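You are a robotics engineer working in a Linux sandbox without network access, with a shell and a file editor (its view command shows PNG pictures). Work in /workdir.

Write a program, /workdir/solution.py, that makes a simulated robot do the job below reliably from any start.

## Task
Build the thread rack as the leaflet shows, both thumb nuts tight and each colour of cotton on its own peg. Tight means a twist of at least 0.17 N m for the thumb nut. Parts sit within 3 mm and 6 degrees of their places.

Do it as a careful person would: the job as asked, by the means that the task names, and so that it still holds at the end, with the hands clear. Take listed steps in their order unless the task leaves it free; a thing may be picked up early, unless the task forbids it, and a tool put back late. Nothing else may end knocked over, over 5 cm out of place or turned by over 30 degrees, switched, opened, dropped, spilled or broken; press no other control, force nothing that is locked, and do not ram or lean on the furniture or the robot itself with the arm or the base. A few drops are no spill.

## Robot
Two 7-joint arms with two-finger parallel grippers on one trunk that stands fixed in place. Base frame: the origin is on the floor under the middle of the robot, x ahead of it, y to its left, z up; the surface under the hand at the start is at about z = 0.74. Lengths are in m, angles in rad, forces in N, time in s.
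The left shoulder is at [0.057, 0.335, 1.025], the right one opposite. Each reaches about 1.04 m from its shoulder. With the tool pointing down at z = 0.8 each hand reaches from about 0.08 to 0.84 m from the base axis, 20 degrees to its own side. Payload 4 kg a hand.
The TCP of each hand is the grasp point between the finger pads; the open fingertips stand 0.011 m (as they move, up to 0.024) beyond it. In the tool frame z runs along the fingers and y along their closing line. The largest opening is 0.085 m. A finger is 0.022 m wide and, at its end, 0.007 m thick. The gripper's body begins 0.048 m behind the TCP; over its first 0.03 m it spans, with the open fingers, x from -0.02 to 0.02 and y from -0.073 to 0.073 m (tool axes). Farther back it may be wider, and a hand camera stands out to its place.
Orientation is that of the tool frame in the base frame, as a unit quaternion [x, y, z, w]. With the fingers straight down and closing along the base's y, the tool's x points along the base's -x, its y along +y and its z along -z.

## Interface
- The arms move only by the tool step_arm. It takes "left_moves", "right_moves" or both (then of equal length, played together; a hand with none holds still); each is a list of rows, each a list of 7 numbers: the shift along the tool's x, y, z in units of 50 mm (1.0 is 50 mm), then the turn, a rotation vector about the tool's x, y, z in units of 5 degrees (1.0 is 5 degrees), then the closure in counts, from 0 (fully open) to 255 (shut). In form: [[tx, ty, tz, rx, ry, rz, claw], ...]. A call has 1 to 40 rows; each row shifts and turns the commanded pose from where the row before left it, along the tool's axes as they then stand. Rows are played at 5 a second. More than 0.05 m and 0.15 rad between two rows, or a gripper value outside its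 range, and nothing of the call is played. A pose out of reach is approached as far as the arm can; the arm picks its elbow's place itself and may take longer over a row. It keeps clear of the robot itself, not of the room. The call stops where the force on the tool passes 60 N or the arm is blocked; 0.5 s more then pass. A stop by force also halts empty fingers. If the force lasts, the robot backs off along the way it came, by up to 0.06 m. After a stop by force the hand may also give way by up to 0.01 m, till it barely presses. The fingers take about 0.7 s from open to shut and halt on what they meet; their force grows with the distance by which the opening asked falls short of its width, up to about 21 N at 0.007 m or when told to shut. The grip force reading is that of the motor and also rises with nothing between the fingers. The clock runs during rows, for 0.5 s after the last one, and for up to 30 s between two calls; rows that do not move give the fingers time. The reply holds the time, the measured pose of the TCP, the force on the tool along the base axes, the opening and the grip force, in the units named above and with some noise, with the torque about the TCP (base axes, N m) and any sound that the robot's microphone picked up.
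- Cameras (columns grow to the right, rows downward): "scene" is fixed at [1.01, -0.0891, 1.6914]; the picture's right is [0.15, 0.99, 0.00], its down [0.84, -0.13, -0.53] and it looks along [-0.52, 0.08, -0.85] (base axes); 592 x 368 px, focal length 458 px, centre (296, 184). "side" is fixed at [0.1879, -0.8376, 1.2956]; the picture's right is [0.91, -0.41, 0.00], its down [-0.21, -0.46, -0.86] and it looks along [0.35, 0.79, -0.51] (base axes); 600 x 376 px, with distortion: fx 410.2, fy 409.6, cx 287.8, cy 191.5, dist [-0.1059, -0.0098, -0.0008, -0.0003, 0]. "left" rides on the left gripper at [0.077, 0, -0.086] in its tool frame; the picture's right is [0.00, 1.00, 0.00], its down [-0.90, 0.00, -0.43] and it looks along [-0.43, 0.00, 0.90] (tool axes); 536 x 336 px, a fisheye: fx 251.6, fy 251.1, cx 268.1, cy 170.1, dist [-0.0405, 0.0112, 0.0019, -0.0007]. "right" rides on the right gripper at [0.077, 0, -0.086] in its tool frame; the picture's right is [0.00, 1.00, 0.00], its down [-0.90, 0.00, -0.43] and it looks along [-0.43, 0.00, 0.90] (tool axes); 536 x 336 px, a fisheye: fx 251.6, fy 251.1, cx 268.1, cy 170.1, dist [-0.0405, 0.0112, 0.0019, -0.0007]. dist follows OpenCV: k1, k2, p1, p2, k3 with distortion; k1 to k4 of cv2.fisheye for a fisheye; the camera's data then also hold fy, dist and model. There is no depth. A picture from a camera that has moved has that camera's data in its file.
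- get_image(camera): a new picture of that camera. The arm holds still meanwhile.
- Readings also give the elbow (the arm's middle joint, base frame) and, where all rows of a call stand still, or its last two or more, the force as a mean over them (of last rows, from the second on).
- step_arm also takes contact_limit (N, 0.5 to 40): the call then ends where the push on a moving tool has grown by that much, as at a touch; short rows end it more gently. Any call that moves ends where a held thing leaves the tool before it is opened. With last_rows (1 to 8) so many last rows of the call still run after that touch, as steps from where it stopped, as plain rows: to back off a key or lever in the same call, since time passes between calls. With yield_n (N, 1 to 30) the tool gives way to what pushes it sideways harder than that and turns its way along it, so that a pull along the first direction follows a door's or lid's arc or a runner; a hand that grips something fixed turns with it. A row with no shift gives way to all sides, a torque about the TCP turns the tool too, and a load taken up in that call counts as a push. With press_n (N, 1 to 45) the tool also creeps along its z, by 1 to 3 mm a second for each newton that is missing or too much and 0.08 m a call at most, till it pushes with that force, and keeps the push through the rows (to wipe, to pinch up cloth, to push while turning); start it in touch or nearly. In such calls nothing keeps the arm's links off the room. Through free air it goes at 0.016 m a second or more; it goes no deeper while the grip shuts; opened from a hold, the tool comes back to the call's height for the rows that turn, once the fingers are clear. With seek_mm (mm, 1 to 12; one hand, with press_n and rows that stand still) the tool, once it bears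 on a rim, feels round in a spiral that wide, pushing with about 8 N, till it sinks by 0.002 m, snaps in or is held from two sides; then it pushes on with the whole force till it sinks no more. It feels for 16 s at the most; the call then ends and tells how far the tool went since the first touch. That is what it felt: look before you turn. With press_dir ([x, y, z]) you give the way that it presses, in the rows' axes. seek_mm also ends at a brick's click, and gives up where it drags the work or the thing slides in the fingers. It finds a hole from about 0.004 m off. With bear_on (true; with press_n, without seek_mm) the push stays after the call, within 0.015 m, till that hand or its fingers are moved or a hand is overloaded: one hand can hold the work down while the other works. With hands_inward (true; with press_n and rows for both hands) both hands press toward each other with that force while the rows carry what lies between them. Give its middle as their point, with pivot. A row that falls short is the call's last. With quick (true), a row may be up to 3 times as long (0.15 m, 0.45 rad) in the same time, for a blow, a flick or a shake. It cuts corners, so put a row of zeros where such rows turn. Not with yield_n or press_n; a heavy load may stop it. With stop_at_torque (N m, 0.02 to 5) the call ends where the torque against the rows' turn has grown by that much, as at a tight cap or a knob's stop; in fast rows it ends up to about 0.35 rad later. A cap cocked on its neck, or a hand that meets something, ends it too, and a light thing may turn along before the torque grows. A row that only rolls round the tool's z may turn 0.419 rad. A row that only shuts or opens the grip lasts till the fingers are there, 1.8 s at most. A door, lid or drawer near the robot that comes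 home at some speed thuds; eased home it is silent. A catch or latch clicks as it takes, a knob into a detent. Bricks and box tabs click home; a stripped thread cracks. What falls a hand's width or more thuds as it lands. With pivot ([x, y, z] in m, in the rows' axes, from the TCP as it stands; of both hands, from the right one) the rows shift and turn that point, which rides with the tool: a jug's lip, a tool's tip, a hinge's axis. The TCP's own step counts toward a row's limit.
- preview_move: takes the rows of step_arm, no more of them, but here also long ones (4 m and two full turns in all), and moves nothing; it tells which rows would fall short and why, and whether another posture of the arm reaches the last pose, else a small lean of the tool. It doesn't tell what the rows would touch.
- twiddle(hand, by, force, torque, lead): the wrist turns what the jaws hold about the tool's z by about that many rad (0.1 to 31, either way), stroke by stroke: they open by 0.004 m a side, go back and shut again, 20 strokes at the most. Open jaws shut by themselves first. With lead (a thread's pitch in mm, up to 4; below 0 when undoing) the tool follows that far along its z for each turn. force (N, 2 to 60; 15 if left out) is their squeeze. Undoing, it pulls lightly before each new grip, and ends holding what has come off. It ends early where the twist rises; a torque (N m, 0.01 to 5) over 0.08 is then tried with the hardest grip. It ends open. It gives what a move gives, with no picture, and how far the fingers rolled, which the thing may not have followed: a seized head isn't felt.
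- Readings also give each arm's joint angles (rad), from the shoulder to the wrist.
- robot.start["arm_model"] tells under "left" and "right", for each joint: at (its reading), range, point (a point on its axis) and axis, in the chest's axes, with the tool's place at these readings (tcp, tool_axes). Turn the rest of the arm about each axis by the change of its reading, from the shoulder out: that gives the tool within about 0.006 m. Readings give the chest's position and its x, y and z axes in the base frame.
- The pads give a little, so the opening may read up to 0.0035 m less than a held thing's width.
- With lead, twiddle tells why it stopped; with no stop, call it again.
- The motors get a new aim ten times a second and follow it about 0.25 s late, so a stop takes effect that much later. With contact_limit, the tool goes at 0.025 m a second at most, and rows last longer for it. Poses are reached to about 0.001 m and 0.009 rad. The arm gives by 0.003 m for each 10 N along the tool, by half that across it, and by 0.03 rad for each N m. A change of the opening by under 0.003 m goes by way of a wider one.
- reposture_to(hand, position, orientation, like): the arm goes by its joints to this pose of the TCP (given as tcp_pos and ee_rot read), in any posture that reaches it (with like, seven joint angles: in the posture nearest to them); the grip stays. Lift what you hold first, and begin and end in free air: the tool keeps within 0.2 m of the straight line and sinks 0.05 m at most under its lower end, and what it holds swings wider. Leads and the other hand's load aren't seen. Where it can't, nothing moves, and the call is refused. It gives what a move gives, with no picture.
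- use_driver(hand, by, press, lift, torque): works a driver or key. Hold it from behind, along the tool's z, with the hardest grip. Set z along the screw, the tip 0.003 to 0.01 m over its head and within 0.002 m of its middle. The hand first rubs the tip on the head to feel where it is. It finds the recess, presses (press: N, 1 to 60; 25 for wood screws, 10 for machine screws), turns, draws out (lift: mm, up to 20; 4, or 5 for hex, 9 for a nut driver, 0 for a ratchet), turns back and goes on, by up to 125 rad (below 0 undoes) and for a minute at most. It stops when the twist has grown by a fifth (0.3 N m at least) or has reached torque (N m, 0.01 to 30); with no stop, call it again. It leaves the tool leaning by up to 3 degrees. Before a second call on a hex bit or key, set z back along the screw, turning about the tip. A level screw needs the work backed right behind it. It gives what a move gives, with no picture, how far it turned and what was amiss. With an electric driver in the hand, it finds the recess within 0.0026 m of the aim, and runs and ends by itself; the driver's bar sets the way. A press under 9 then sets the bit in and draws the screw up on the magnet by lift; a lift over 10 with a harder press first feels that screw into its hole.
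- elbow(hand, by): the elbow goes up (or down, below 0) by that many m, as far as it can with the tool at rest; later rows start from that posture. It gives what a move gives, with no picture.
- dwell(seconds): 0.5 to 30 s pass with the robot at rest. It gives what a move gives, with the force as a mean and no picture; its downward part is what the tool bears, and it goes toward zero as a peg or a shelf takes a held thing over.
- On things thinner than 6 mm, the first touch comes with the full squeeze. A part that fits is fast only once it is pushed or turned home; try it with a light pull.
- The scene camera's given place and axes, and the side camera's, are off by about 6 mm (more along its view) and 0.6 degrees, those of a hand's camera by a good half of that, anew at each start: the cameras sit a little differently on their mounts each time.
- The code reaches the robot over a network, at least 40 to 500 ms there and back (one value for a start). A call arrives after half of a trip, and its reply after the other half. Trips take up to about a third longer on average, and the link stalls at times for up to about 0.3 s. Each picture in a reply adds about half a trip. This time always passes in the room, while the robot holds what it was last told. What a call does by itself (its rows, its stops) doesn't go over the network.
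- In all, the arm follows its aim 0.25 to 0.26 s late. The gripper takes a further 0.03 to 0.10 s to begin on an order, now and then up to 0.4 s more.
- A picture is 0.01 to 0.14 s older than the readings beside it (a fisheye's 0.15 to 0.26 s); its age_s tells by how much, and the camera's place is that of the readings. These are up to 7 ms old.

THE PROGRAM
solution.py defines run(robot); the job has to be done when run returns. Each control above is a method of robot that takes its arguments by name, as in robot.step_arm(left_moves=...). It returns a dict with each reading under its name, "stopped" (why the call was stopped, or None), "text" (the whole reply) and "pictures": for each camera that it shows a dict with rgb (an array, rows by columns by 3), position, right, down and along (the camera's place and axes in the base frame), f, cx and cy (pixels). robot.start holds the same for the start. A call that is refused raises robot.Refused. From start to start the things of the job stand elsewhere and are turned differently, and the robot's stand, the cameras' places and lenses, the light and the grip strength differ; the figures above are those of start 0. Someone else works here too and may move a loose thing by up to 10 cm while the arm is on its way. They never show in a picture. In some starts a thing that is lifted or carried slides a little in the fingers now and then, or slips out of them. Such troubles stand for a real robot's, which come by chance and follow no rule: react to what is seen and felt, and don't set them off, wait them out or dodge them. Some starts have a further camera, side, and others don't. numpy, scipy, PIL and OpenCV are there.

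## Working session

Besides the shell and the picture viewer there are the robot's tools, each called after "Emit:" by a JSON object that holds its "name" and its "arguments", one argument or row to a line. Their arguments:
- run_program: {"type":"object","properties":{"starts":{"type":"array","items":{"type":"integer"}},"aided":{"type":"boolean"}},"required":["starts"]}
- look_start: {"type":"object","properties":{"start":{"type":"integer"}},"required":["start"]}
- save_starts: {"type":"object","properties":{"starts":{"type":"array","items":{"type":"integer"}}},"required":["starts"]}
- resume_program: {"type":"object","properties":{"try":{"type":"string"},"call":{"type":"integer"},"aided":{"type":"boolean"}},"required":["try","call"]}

Start 0 reads:
time_s: 0.0
left_tcp_pos: [0.4788, 0.2568, 1.0409]
left_ee_rot: [0.0, 1.0, 0.0, 0.001]
left_force: [0.3, 0.3, 0.1]
left_torque: [-0.03, 0.01, 0.0]
left_opening: 0.0849
left_grip_force: 0.0
left_joint angles: [-0.518, 0.487, -1.079, 1.506, 0.433, 1.405, 2.559]
left_elbow: [0.2211, 0.4345, 1.3972]
right_tcp_pos: [0.5226, -0.1491, 0.9936]
right_ee_rot: [0.0, 1.0, 0.0, 0.0]
right_force: [0.6, 0.1, 0.0]
right_torque: [-0.03, -0.05, 0.0]
right_opening: 0.0854
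right_grip_force: 0.1
right_joint angles: [-0.03, 0.581, -0.689, 1.37, 0.368, 1.319, 2.471]
right_elbow: [0.2882, -0.3423, 1.3791]
chest position: [0.0001, -0.0, 1.025]
chest axes: [[1.0, 0.0004, 0.0], [-0.0004, 1.0, 0.0], [0.0, 0.0, 1.0]]
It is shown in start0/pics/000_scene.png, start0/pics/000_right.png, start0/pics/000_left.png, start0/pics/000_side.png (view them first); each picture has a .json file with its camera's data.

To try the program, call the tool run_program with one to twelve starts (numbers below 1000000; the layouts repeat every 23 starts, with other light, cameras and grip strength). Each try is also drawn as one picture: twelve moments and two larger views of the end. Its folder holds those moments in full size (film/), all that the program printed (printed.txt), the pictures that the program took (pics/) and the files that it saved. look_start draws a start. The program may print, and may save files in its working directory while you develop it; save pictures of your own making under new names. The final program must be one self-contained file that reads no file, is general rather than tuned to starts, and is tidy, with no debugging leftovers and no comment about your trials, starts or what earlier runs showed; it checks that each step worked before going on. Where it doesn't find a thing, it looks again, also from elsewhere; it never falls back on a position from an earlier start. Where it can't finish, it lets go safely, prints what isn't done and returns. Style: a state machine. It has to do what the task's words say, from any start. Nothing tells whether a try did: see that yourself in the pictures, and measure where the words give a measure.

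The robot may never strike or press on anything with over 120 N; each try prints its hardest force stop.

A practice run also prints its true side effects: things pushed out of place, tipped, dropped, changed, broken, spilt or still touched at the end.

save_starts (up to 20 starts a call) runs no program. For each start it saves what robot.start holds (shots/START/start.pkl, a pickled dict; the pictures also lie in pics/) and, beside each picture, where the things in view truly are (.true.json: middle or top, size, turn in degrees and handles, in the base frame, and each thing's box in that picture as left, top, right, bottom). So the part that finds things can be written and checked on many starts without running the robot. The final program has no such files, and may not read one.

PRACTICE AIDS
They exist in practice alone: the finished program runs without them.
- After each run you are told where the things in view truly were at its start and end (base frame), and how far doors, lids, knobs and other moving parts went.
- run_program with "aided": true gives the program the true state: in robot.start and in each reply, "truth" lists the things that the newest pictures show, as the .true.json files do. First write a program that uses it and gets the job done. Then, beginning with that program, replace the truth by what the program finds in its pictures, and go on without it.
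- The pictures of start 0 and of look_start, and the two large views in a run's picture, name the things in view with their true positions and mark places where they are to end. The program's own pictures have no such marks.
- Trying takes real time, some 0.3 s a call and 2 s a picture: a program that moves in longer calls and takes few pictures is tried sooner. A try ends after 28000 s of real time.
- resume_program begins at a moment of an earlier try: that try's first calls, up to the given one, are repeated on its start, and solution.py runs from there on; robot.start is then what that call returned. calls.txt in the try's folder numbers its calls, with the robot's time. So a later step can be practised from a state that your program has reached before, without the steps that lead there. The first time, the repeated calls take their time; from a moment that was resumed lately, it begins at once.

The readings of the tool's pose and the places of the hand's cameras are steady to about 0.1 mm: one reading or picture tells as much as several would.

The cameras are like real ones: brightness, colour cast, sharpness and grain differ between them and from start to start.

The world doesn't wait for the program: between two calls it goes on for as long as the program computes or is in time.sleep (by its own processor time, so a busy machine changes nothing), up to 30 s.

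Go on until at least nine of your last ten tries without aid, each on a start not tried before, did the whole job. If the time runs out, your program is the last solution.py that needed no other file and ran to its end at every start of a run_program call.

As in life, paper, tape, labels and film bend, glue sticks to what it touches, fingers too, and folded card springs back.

```bash
cd /workdir && ls -laR . | head -60 && cat start0/pics/*.json && nproc && free -g && python3 -c "import cv2, numpy, scipy; print(cv2.__version__, numpy.__version__, scipy.__version__)"; python3 --version
```

```text
.:
total 16
drwxr-xr-x  4 agent agent 4096 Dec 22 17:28 .
drwxr-xr-x 22 root  root  4096 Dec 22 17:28 ..
drwxr-xr-x  2 agent agent 4096 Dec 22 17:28 pics
drwxr-xr-x  3 agent agent 4096 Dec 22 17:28 start0

./pics:
total 8
drwxr-xr-x 2 agent agent 4096 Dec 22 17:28 .
drwxr-xr-x 4 agent agent 4096 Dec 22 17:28 ..

./start0:
total 12
drwxr-xr-x 3 agent agent 4096 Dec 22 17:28 .
drwxr-xr-x 4 agent agent 4096 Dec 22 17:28 ..
drwxr-xr-x 2 agent agent 4096 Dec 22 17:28 pics

./start0/pics:
total 1148
drwxr-xr-x 2 agent agent   4096 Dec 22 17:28 .
drwxr-xr-x 3 agent agent   4096 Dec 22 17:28 ..
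-rw-r--r-- 1 agent agent    270 Jan  1  1970 000_left.json
-rw-r--r-- 1 agent agent 252076 Jan  1  1970 000_left.png
-rw-r--r-- 1 agent agent    274 Jan  1  1970 000_right.json
-rw-r--r-- 1 agent agent 266206 Jan  1  1970 000_right.png
-rw-r--r-- 1 agent agent    196 Jan  1  1970 000_scene.json
-rw-r--r-- 1 agent agent 303777 Jan  1  1970 000_scene.png
-rw-r--r-- 1 agent agent    278 Jan  1  1970 000_side.json
-rw-r--r-- 1 agent agent 322296 Jan  1  1970 000_side.png
{"position": [0.4014, 0.2568, 1.1265], "right": [-0.0002, 1.0, 0.0009], "down": [0.902, -0.0001, 0.4316], "along": [0.4316, 0.001, -0.902], "f": 251.6, "cx": 268.1, "cy": 170.1, "fy": 251.1, "dist": [-0.0405, 0.0112, 0.0019, -0.0007], "model": "fisheye", "age_s": 0.193}{"position": [0.4457, -0.1495, 1.0794], "right": [-0.0011, 1.0, -0.0001], "down": [0.9026, 0.0011, 0.4304], "along": [0.4304, 0.0004, -0.9026], "f": 251.6, "cx": 268.1, "cy": 170.1, "fy": 251.1, "dist": [-0.0405, 0.0112, 0.0019, -0.0007], "model": "fisheye", "age_s": 0.161}{"position": [1.01, -0.0891, 1.6914], "right": [0.1505, 0.9886, 0.0], "down": [0.8388, -0.1277, -0.5292], "along": [-0.5232, 0.0797, -0.8485], "f": 458.4, "cx": 296.0, "cy": 184.0, "age_s": 0.091}{"position": [0.1879, -0.8376, 1.2956], "right": [0.912, -0.4102, 0.0], "down": [-0.2072, -0.4606, -0.8631], "along": [0.354, 0.7871, -0.5051], "f": 410.2, "cx": 287.8, "cy": 191.5, "fy": 409.6, "dist": [-0.1059, -0.0098, -0.0008, -0.0003, 0], "model": "radial", "age_s": 0.083}2
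               total        used        free      shared  buff/cache   available
Mem:               3           0           3           0           0           3
Swap:              0           0           0
4.12.0 2.3.5 1.16.1
Python 3.13.15
```

View /workdir/start0/pics/000_scene.png

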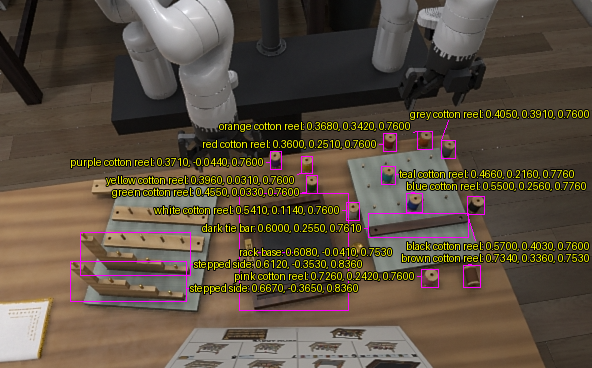

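View /workdir/start0/pics/000_right.png

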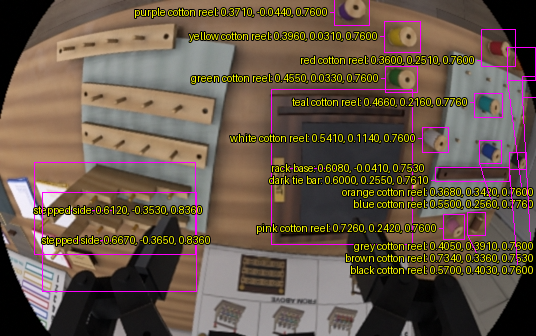

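View /workdir/start0/pics/000_left.png

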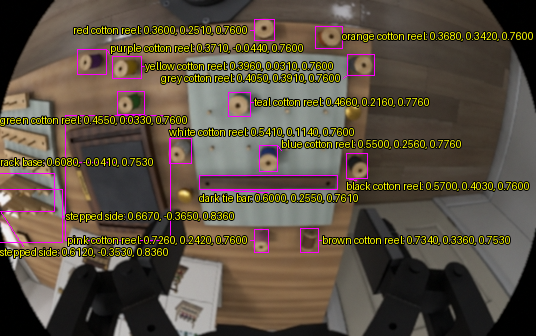

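View /workdir/start0/pics/000_side.png

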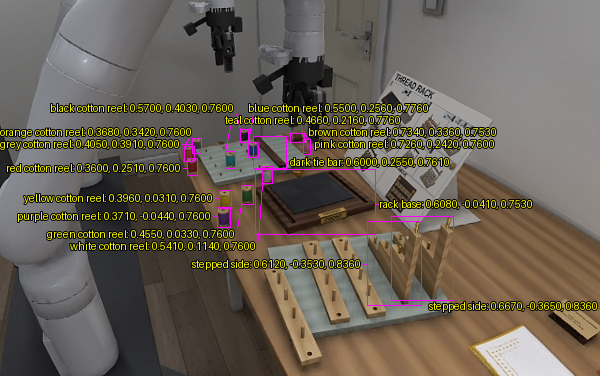

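Emit:
{"name": "save_starts", "arguments": {
  "starts": [0,1,2,3,4,5,6,7,8,9,10,11]
}}

```text
shots/0: start.pkl, pics/000_scene.true.json, pics/000_right.true.json, pics/000_left.true.json, pics/000_side.true.json
shots/1: start.pkl, pics/000_scene.true.json, pics/000_right.true.json, pics/000_left.true.json, pics/000_side.true.json
shots/2: start.pkl, pics/000_scene.true.json, pics/000_right.true.json, pics/000_left.true.json, pics/000_side.true.json
shots/3: start.pkl, pics/000_scene.true.json, pics/000_right.true.json, pics/000_left.true.json, pics/000_side.true.json
shots/4: start.pkl, pics/000_scene.true.json, pics/000_right.true.json, pics/000_left.true.json, pics/000_side.true.json
shots/5: start.pkl, pics/000_scene.true.json, pics/000_right.true.json, pics/000_left.true.json, pics/000_side.true.json
shots/6: start.pkl, pics/000_scene.true.json, pics/000_right.true.json, pics/000_left.true.json, pics/000_side.true.json
shots/7: start.pkl, pics/000_scene.true.json, pics/000_right.true.json, pics/000_left.true.json, pics/000_side.true.json
shots/8: start.pkl, pics/000_scene.true.json, pics/000_right.true.json, pics/000_left.true.json, pics/000_side.true.json
shots/9: start.pkl, pics/000_scene.true.json, pics/000_right.true.json, pics/000_left.true.json, pics/000_side.true.json
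shots/10: start.pkl, pics/000_scene.true.json, pics/000_right.true.json, pics/000_left.true.json, pics/000_side.true.json
shots/11: start.pkl, pics/000_scene.true.json, pics/000_right.true.json, pics/000_left.true.json, pics/000_side.true.json
```

```bash
cd /workdir && ls shots/0 shots/0/pics shots/1/pics && python3 -c "
import json
for c in ['scene','right','left','side']:
    d=json.load(open(f'shots/0/pics/000_{c}.true.json'))
    print(c, type(d))
    if isinstance(d,list):
        for t in d: print('  ',t)
    else:
        print(json.dumps(d)[:6000])
"; python3 -c "
import pickle
d=pickle.load(open('/workdir/shots/0/start.pkl','rb'))
for k,v in d.items():
    if k=='pictures':
        for c,p in v.items(): print(c,{a:(b if a!='rgb' else b.shape) for a,b in p.items()})
    else: print(k,v)
"
```

```text
shots/0:
pics
start.pkl

shots/0/pics:
000_left.json
000_left.png
000_left.true.json
000_right.json
000_right.png
000_right.true.json
000_scene.json
000_scene.png
000_scene.true.json
000_side.json
000_side.png
000_side.true.json

shots/1/pics:
000_left.json
000_left.png
000_left.true.json
000_right.json
000_right.png
000_right.true.json
000_scene.json
000_scene.png
000_scene.true.json
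000_side.json
000_side.png
000_side.true.json
scene <class 'dict'>
{"time_s": 0.0, "things": [{"name": "rack base", "centre": [0.608, -0.041, 0.753], "size": [0.24, 0.2, 0.026], "yaw": 2.0, "tilt": 0, "foot_top_z": [0.74, 0.766], "box": [239, 193, 348, 310]}, {"name": "red cotton reel", "centre": [0.36, 0.251, 0.76], "size": [0.027, 0.025, 0.04], "yaw": 168.0, "tilt": 0, "foot_top_z": [0.74, 0.78], "box": [383, 133, 396, 151]}, {"name": "orange cotton reel", "centre": [0.368, 0.342, 0.76], "size": [0.027, 0.025, 0.04], "yaw": -61.0, "tilt": 0, "foot_top_z": [0.74, 0.78], "box": [417, 131, 432, 149]}, {"name": "yellow cotton reel", "centre": [0.396, 0.031, 0.76], "size": [0.027, 0.025, 0.04], "yaw": 21.0, "tilt": 0, "foot_top_z": [0.74, 0.78], "box": [301, 156, 312, 173]}, {"name": "pink cotton reel", "centre": [0.726, 0.242, 0.76], "size": [0.027, 0.025, 0.04], "yaw": 141.0, "tilt": 0, "foot_top_z": [0.74, 0.78], "box": [421, 269, 438, 287]}, {"name": "green cotton reel", "centre": [0.455, 0.033, 0.76], "size": [0.027, 0.025, 0.04], "yaw": -75.0, "tilt": 0, "foot_top_z": [0.74, 0.78], "box": [306, 175, 317, 193]}, {"name": "teal cotton reel", "centre": [0.466, 0.216, 0.776], "size": [0.027, 0.025, 0.04], "yaw": -62.0, "tilt": 0, "foot_top_z": [0.756, 0.796], "box": [381, 166, 395, 184]}, {"name": "blue cotton reel", "centre": [0.55, 0.256, 0.776], "size": [0.027, 0.025, 0.04], "yaw": -29.0, "tilt": 0, "foot_top_z": [0.756, 0.796], "box": [406, 193, 422, 212]}, {"name": "purple cotton reel", "centre": [0.371, -0.044, 0.76], "size": [0.027, 0.025, 0.04], "yaw": -147.0, "tilt": 0, "foot_top_z": [0.74, 0.78], "box": [270, 151, 281, 169]}, {"name": "white cotton reel", "centre": [0.541, 0.114, 0.76], "size": [0.027, 0.025, 0.04], "yaw": 15.0, "tilt": 0, "foot_top_z": [0.74, 0.78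], "box": [346, 202, 359, 220]}, {"name": "grey cotton reel", "centre": [0.405, 0.391, 0.76], "size": [0.027, 0.025, 0.04], "yaw": 1.0, "tilt": 0, "foot_top_z": [0.74, 0.78], "box": [441, 140, 455, 158]}, {"name": "brown cotton reel", "centre": [0.734, 0.336, 0.753], "size": [0.027, 0.025, 0.04], "yaw": 84.0, "tilt": 90, "foot_top_z": [0.74, 0.765], "box": [463, 265, 480, 287]}, {"name": "black cotton reel", "centre": [0.57, 0.403, 0.76], "size": [0.027, 0.025, 0.04], "yaw": 166.0, "tilt": 0, "foot_top_z": [0.74, 0.78], "box": [467, 196, 484, 214]}, {"name": "dark tie bar", "centre": [0.6, 0.255, 0.761], "size": [0.228, 0.022, 0.01], "yaw": -90.0, "tilt": 0, "foot_top_z": [0.756, 0.766], "box": [368, 213, 468, 237]}, {"name": "stepped side", "centre": [0.612, -0.353, 0.836], "size": [0.01, 0.18, 0.181], "yaw": 167.0, "tilt": 0, "foot_top_z": [0.746, 0.927], "box": [80, 232, 190, 275]}, {"name": "stepped side", "centre": [0.667, -0.365, 0.836], "size": [0.01, 0.18, 0.181], "yaw": 167.0, "tilt": 0, "foot_top_z": [0.746, 0.927], "box": [70, 261, 186, 301]}]}
right <class 'dict'>
{"time_s": 0.0, "things": [{"name": "rack base", "centre": [0.608, -0.041, 0.753], "size": [0.24, 0.2, 0.026], "yaw": 2.0, "tilt": 0, "foot_top_z": [0.74, 0.766], "box": [271, 89, 412, 244]}, {"name": "red cotton reel", "centre": [0.36, 0.251, 0.76], "size": [0.027, 0.025, 0.04], "yaw": 168.0, "tilt": 0, "foot_top_z": [0.74, 0.78], "box": [481, 29, 515, 66]}, {"name": "orange cotton reel", "centre": [0.368, 0.342, 0.76], "size": [0.027, 0.025, 0.04], "yaw": -61.0, "tilt": 0, "foot_top_z": [0.74, 0.78], "box": [507, 47, 535, 80]}, {"name": "yellow cotton reel", "centre": [0.396, 0.031, 0.76], "size": [0.027, 0.025, 0.04], "yaw": 21.0, "tilt": 0, "foot_top_z": [0.74, 0.78], "box": [384, 21, 420, 52]},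 {"name": "pink cotton reel", "centre": [0.726, 0.242, 0.76], "size": [0.027, 0.025, 0.04], "yaw": 141.0, "tilt": 0, "foot_top_z": [0.74, 0.78], "box": [443, 214, 464, 239]}, {"name": "green cotton reel", "centre": [0.455, 0.033, 0.76], "size": [0.027, 0.025, 0.04], "yaw": -75.0, "tilt": 0, "foot_top_z": [0.74, 0.78], "box": [385, 66, 417, 92]}, {"name": "teal cotton reel", "centre": [0.466, 0.216, 0.776], "size": [0.027, 0.025, 0.04], "yaw": -62.0, "tilt": 0, "foot_top_z": [0.756, 0.796], "box": [474, 93, 502, 117]}, {"name": "blue cotton reel", "centre": [0.55, 0.256, 0.776], "size": [0.027, 0.025, 0.04], "yaw": -29.0, "tilt": 0, "foot_top_z": [0.756, 0.796], "box": [479, 140, 501, 163]}, {"name": "purple cotton reel", "centre": [0.371, -0.044, 0.76], "size": [0.027, 0.025, 0.04], "yaw": -147.0, "tilt": 0, "foot_top_z": [0.74, 0.78], "box": [334, -5, 369, 25]}, {"name": "white cotton reel", "centre": [0.541, 0.114, 0.76], "size": [0.027, 0.025, 0.04], "yaw": 15.0, "tilt": 0, "foot_top_z": [0.74, 0.78], "box": [422, 127, 448, 152]}, {"name": "grey cotton reel", "centre": [0.405, 0.391, 0.76], "size": [0.027, 0.025, 0.04], "yaw": 1.0, "tilt": 0, "foot_top_z": [0.74, 0.78], "box": [522, 76, 538, 97]}, {"name": "brown cotton reel", "centre": [0.734, 0.336, 0.753], "size": [0.027, 0.025, 0.04], "yaw": 84.0, "tilt": 90, "foot_top_z": [0.74, 0.765], "box": [467, 212, 485, 235]}, {"name": "black cotton reel", "centre": [0.57, 0.403, 0.76], "size": [0.027, 0.025, 0.04], "yaw": 166.0, "tilt": 0, "foot_top_z": [0.74, 0.78], "box": [509, 152, 526, 169]}, {"name": "dark tie bar", "centre": [0.6, 0.255, 0.761], "size": [0.228, 0.022, 0.01], "yaw": -90.0, "tilt": 0, "foot_top_z": [0.756, 0.766], "box": [435, 167, 509, 181]}, {"name": "stepped side", "centre": [0.612, -0.353, 0.836],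 "size": [0.01, 0.18, 0.181], "yaw": 167.0, "tilt": 0, "foot_top_z": [0.746, 0.927], "box": [34, 162, 195, 254]}, {"name": "stepped side", "centre": [0.667, -0.365, 0.836], "size": [0.01, 0.18, 0.181], "yaw": 167.0, "tilt": 0, "foot_top_z": [0.746, 0.927], "box": [42, 192, 196, 291]}]}
left <class 'dict'>
{"time_s": 0.0, "things": [{"name": "rack base", "centre": [0.608, -0.041, 0.753], "size": [0.24, 0.2, 0.026], "yaw": 2.0, "tilt": 0, "foot_top_z": [0.74, 0.766], "box": [65, 115, 170, 240]}, {"name": "red cotton reel", "centre": [0.36, 0.251, 0.76], "size": [0.027, 0.025, 0.04], "yaw": 168.0, "tilt": 0, "foot_top_z": [0.74, 0.78], "box": [254, 19, 274, 40]}, {"name": "orange cotton reel", "centre": [0.368, 0.342, 0.76], "size": [0.027, 0.025, 0.04], "yaw": -61.0, "tilt": 0, "foot_top_z": [0.74, 0.78], "box": [315, 26, 342, 48]}, {"name": "yellow cotton reel", "centre": [0.396, 0.031, 0.76], "size": [0.027, 0.025, 0.04], "yaw": 21.0, "tilt": 0, "foot_top_z": [0.74, 0.78], "box": [112, 56, 141, 78]}, {"name": "pink cotton reel", "centre": [0.726, 0.242, 0.76], "size": [0.027, 0.025, 0.04], "yaw": 141.0, "tilt": 0, "foot_top_z": [0.74, 0.78], "box": [254, 229, 268, 252]}, {"name": "green cotton reel", "centre": [0.455, 0.033, 0.76], "size": [0.027, 0.025, 0.04], "yaw": -75.0, "tilt": 0, "foot_top_z": [0.74, 0.78], "box": [117, 91, 144, 114]}, {"name": "teal cotton reel", "centre": [0.466, 0.216, 0.776], "size": [0.027, 0.025, 0.04], "yaw": -62.0, "tilt": 0, "foot_top_z": [0.756, 0.796], "box": [228, 92, 250, 116]}, {"name": "blue cotton reel", "centre": [0.55, 0.256, 0.776], "size": [0.027, 0.025, 0.04], "yaw": -29.0, "tilt": 0, "foot_top_z": [0.756, 0.796], "box": [259, 145, 277, 171]}, {"name": "purple cotton reel", "centre": [0.371, -0.044, 0.76], "size": [0.027, 0.025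, 0.04], "yaw": -147.0, "tilt": 0, "foot_top_z": [0.74, 0.78], "box": [77, 49, 106, 74]}, {"name": "white cotton reel", "centre": [0.541, 0.114, 0.76], "size": [0.027, 0.025, 0.04], "yaw": 15.0, "tilt": 0, "foot_top_z": [0.74, 0.78], "box": [169, 138, 191, 163]}, {"name": "grey cotton reel", "centre": [0.405, 0.391, 0.76], "size": [0.027, 0.025, 0.04], "yaw": 1.0, "tilt": 0, "foot_top_z": [0.74, 0.78], "box": [347, 54, 374, 75]}, {"name": "brown cotton reel", "centre": [0.734, 0.336, 0.753], "size": [0.027, 0.025, 0.04], "yaw": 84.0, "tilt": 90, "foot_top_z": [0.74, 0.765], "box": [300, 228, 318, 252]}, {"name": "black cotton reel", "centre": [0.57, 0.403, 0.76], "size": [0.027, 0.025, 0.04], "yaw": 166.0, "tilt": 0, "foot_top_z": [0.74, 0.78], "box": [346, 153, 367, 178]}, {"name": "dark tie bar", "centre": [0.6, 0.255, 0.761], "size": [0.228, 0.022, 0.01], "yaw": -90.0, "tilt": 0, "foot_top_z": [0.756, 0.766], "box": [199, 175, 337, 189]}, {"name": "stepped side", "centre": [0.612, -0.353, 0.836], "size": [0.01, 0.18, 0.181], "yaw": 167.0, "tilt": 0, "foot_top_z": [0.746, 0.927], "box": [-8, 173, 54, 211]}, {"name": "stepped side", "centre": [0.667, -0.365, 0.836], "size": [0.01, 0.18, 0.181], "yaw": 167.0, "tilt": 0, "foot_top_z": [0.746, 0.927], "box": [-8, 189, 62, 242]}]}
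side <class 'dict'>
{"time_s": 0.0, "things": [{"name": "rack base", "centre": [0.608, -0.041, 0.753], "size": [0.24, 0.2, 0.026], "yaw": 2.0, "tilt": 0, "foot_top_z": [0.74, 0.766], "box": [255, 169, 375, 234]}, {"name": "red cotton reel", "centre": [0.36, 0.251, 0.76], "size": [0.027, 0.025, 0.04], "yaw": 168.0, "tilt": 0, "foot_top_z": [0.74, 0.78], "box": [187, 158, 197, 175]}, {"name": "orange cotton reel", "centre": [0.368, 0.342, 0.76], "size": [0.027, 0.025, 0.04], "yaw": -61.0, "tilt": 0, "foot_top_z": [0.74, 0.78], "box": [184, 146, 194, 161]}, {"name": "yellow cotton reel", "centre": [0.396, 0.031, 0.76], "size": [0.027, 0.025, 0.04], "yaw": 21.0, "tilt": 0, "foot_top_z": [0.74, 0.78], "box": [219, 190, 231, 208]}, {"name": "pink cotton reel", "centre": [0.726, 0.242, 0.76], "size": [0.027, 0.025, 0.04], "yaw": 141.0, "tilt": 0, "foot_top_z": [0.74, 0.78], "box": [303, 139, 310, 154]}, {"name": "green cotton reel", "centre": [0.455, 0.033, 0.76], "size": [0.027, 0.025, 0.04], "yaw": -75.0, "tilt": 0, "foot_top_z": [0.74, 0.78], "box": [241, 185, 253, 204]}, {"name": "teal cotton reel", "centre": [0.466, 0.216, 0.776], "size": [0.027, 0.025, 0.04], "yaw": -62.0, "tilt": 0, "foot_top_z": [0.756, 0.796], "box": [225, 151, 235, 168]}, {"name": "blue cotton reel", "centre": [0.55, 0.256, 0.776], "size": [0.027, 0.025, 0.04], "yaw": -29.0, "tilt": 0, "foot_top_z": [0.756, 0.796], "box": [248, 142, 258, 157]}, {"name": "purple cotton reel", "centre": [0.371, -0.044, 0.76], "size": [0.027, 0.025, 0.04], "yaw": -147.0, "tilt": 0, "foot_top_z": [0.74, 0.78], "box": [217, 207, 230, 227]}, {"name": "white cotton reel", "centre": [0.541, 0.114, 0.76], "size": [0.027, 0.025, 0.04], "yaw": 15.0, "tilt": 0, "foot_top_z": [0.74, 0.78], "box": [262, 166, 272, 183]}, {"name": "grey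 cotton reel", "centre": [0.405, 0.391, 0.76], "size": [0.027, 0.025, 0.04], "yaw": 1.0, "tilt": 0, "foot_top_z": [0.74, 0.78], "box": [192, 138, 201, 153]}, {"name": "brown cotton reel", "centre": [0.734, 0.336, 0.753], "size": [0.027, 0.025, 0.04], "yaw": 84.0, "tilt": 90, "foot_top_z": [0.74, 0.765], "box": [290, 133, 304, 142]}, {"name": "black cotton reel", "centre": [0.57, 0.403, 0.76], "size": [0.027, 0.025, 0.04], "yaw": 166.0, "tilt": 0, "foot_top_z": [0.74, 0.78], "box": [240, 129, 248, 142]}, {"name": "dark tie bar", "centre": [0.6, 0.255, 0.761], "size": [0.228, 0.022, 0.01], "yaw": -90.0, "tilt": 0, "foot_top_z": [0.756, 0.766], "box": [253, 136, 286, 168]}, {"name": "stepped side", "centre": [0.612, -0.353, 0.836], "size": [0.01, 0.18, 0.181], "yaw": 167.0, "tilt": 0, "foot_top_z": [0.746, 0.927], "box": [367, 221, 421, 305]}, {"name": "stepped side", "centre": [0.667, -0.365, 0.836], "size": [0.01, 0.18, 0.181], "yaw": 167.0, "tilt": 0, "foot_top_z": [0.746, 0.927], "box": [391, 216, 453, 300]}]}
stopped None
text time_s: 0.0
left_tcp_pos: [0.4788, 0.2568, 1.0409]
left_ee_rot: [0.0, 1.0, 0.0, 0.001]
left_force: [0.3, 0.3, 0.1]
left_torque: [-0.03, 0.01, 0.0]
left_opening: 0.0849
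left_grip_force: 0.0
left_joint angles: [-0.518, 0.487, -1.079, 1.506, 0.433, 1.405, 2.559]
left_elbow: [0.2211, 0.4345, 1.3972]
right_tcp_pos: [0.5226, -0.1491, 0.9936]
right_ee_rot: [0.0, 1.0, 0.0, 0.0]
right_force: [0.6, 0.1, 0.0]
right_torque: [-0.03, -0.05, 0.0]
right_opening: 0.0854
right_grip_force: 0.1
right_joint angles: [-0.03, 0.581, -0.689, 1.37, 0.368, 1.319, 2.471]
right_elbow: [0.2882, -0.3423, 1.3791]
chest position: [0.0001, -0.0, 1.025]
chest axes: [[1.0, 0.0004, 0.0], [-0.0004, 1.0, 0.0], [0.0, 0.0, 1.0]]
time_s 0.0
left_tcp_pos [0.4788, 0.2568, 1.0409]
left_ee_rot [0.0, 1.0, 0.0, 0.001]
left_force [0.3, 0.3, 0.1]
left_torque [-0.03, 0.01, 0.0]
left_opening 0.0849
left_grip_force 0.0
left_joint angles [-0.518, 0.487, -1.079, 1.506, 0.433, 1.405, 2.559]
left_elbow [0.2211, 0.4345, 1.3972]
right_tcp_pos [0.5226, -0.1491, 0.9936]
right_ee_rot [0.0, 1.0, 0.0, 0.0]
right_force [0.6, 0.1, 0.0]
right_torque [-0.03, -0.05, 0.0]
right_opening 0.0854
right_grip_force 0.1
right_joint angles [-0.03, 0.581, -0.689, 1.37, 0.368, 1.319, 2.471]
right_elbow [0.2882, -0.3423, 1.3791]
chest position [0.0001, -0.0, 1.025]
chest axes [[1.0, 0.0004, 0.0], [-0.0004, 1.0, 0.0], [0.0, 0.0, 1.0]]
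scene {'position': array([ 1.01  , -0.0891,  1.6914]), 'right': array([0.1505, 0.9886, 0.    ]), 'down': array([ 0.8388, -0.1277, -0.5292]), 'along': array([-0.5232,  0.0797, -0.8485]), 'f': 458.4, 'cx': 296.0, 'cy': 184.0, 'age_s': 0.091, 'rgb': (368, 592, 3)}
right {'position': array([ 0.4457, -0.1495,  1.0794]), 'right': array([-1.1e-03,  1.0e+00, -1.0e-04]), 'down': array([0.9026, 0.0011, 0.4304]), 'along': array([ 4.304e-01,  4.000e-04, -9.026e-01]), 'f': 251.6, 'cx': 268.1, 'cy': 170.1, 'fy': 251.1, 'dist': array([-0.0405,  0.0112,  0.0019, -0.0007]), 'model': 'fisheye', 'age_s': 0.161, 'rgb': (336, 536, 3)}
left {'position': array([0.4014, 0.2568, 1.1265]), 'right': array([-2.e-04,  1.e+00,  9.e-04]), 'down': array([ 9.020e-01, -1.000e-04,  4.316e-01]), 'along': array([ 0.4316,  0.001 , -0.902 ]), 'f': 251.6, 'cx': 268.1, 'cy': 170.1, 'fy': 251.1, 'dist': array([-0.0405,  0.0112,  0.0019, -0.0007]), 'model': 'fisheye', 'age_s': 0.193, 'rgb': (336, 536, 3)}
side {'position': array([ 0.1879, -0.8376,  1.2956]), 'right': array([ 0.912 , -0.4102,  0.    ]), 'down': array([-0.2072, -0.4606, -0.8631]), 'along': array([ 0.354 ,  0.7871, -0.5051]), 'f': 410.2, 'cx': 287.8, 'cy': 191.5, 'fy': 409.6, 'dist': array([-0.1059, -0.0098, -0.0008, -0.0003,  0.    ]), 'model': 'radial', 'age_s': 0.083, 'rgb': (376, 600, 3)}
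arm_model {'left': {'at': [-0.51784, 0.48712, -1.07861, 1.50692, 0.43302, 1.40447, 2.55865], 'range': [[-3.05433, 3.05433], [-2.19911, 2.19911], [-3.05433, 3.05433], [0.03491, 2.53073], [-3.05433, 3.05433], [-2.04204, 2.04204], [-3.05433, 3.05433]], 'point': [[0.06, 0.33, -0.1284], [0.0573, 0.3347, 0.0], [0.1397, 0.389, 0.1859], [0.2225, 0.4326, 0.3745], [0.3913, 0.3144, 0.3428], [0.4784, 0.2567, 0.3254], [0.4786, 0.2567, 0.158]], 'axis': [[0.0, 0.0, -1.0], [-0.4951, 0.8689, 0.0], [0.4067, 0.2317, 0.8837], [0.4427, 0.7961, -0.4125], [0.8235, -0.5431, -0.1644], [0.5507, 0.8347, 0.0015], [0.0018, 0.0006, -1.0]], 'slides': [False, False, False, False, False, False, False], 'tcp': [0.4789, 0.2567, 0.0159], 'tool_axes': [[-1.0, 0.0003, -0.0018], [0.0003, 1.0, 0.0006], [0.0018, 0.0006, -1.0]]}, 'right': {'at': [-0.02967, 0.58102, -0.6901, 1.37008, 0.36914, 1.31999, 2.47191], 'range': [[-3.05433, 3.05433], [-2.19911, 2.19911], [-3.05433, 3.05433], [0.03491, 2.53073], [-3.05433, 3.05433], [-2.04204, 2.04204], [-3.05433, 3.05433]], 'point': [[0.06, -0.33, -0.1284], [0.0598, -0.3354, 0.0], [0.1751, -0.3452, 0.1759], [0.2872, -0.3436, 0.354], [0.4423, -0.2132, 0.3045], [0.5226, -0.1493, 0.2782], [0.5225, -0.1492, 0.1107]], 'axis': [[0.0, 0.0, 1.0], [0.0297, 0.9996, 0.0], [-0.5486, 0.0163, -0.8359], [-0.509, 0.7866, 0.3494], [-0.7593, -0.6016, 0.2481], [-0.621, 0.7838, -0.0001], [-0.0001, 0.0, 1.0]], 'slides': [False, False, False, False, False, False, False], 'tcp': [0.5225, -0.1492, -0.0313], 'tool_axes': [[-1.0, -0.0004, -0.0001], [-0.0004, 1.0, 0.0], [0.0001, 0.0, -1.0]]}}
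```

```bash
cd /workdir && mkdir -p v && cat > up.py <<'E'
import sys, cv2
f=sys.argv[1]; s=float(sys.argv[2]); out=sys.argv[3]
im=cv2.imread(f)
if len(sys.argv)>4:
    x0,y0,x1,y1=map(int,sys.argv[4:8]); im=im[y0:y1,x0:x1]
cv2.imwrite(out,cv2.resize(im,None,fx=s,fy=s,interpolation=cv2.INTER_CUBIC))
E
python3 up.py shots/0/pics/000_scene.png 3 v/a.png; python3 up.py shots/0/pics/000_side.png 3 v/b.png; python3 up.py shots/0/pics/000_right.png 3 v/c.png; python3 up.py shots/0/pics/000_left.png 3 v/d.png
```

```text
(no output)
```

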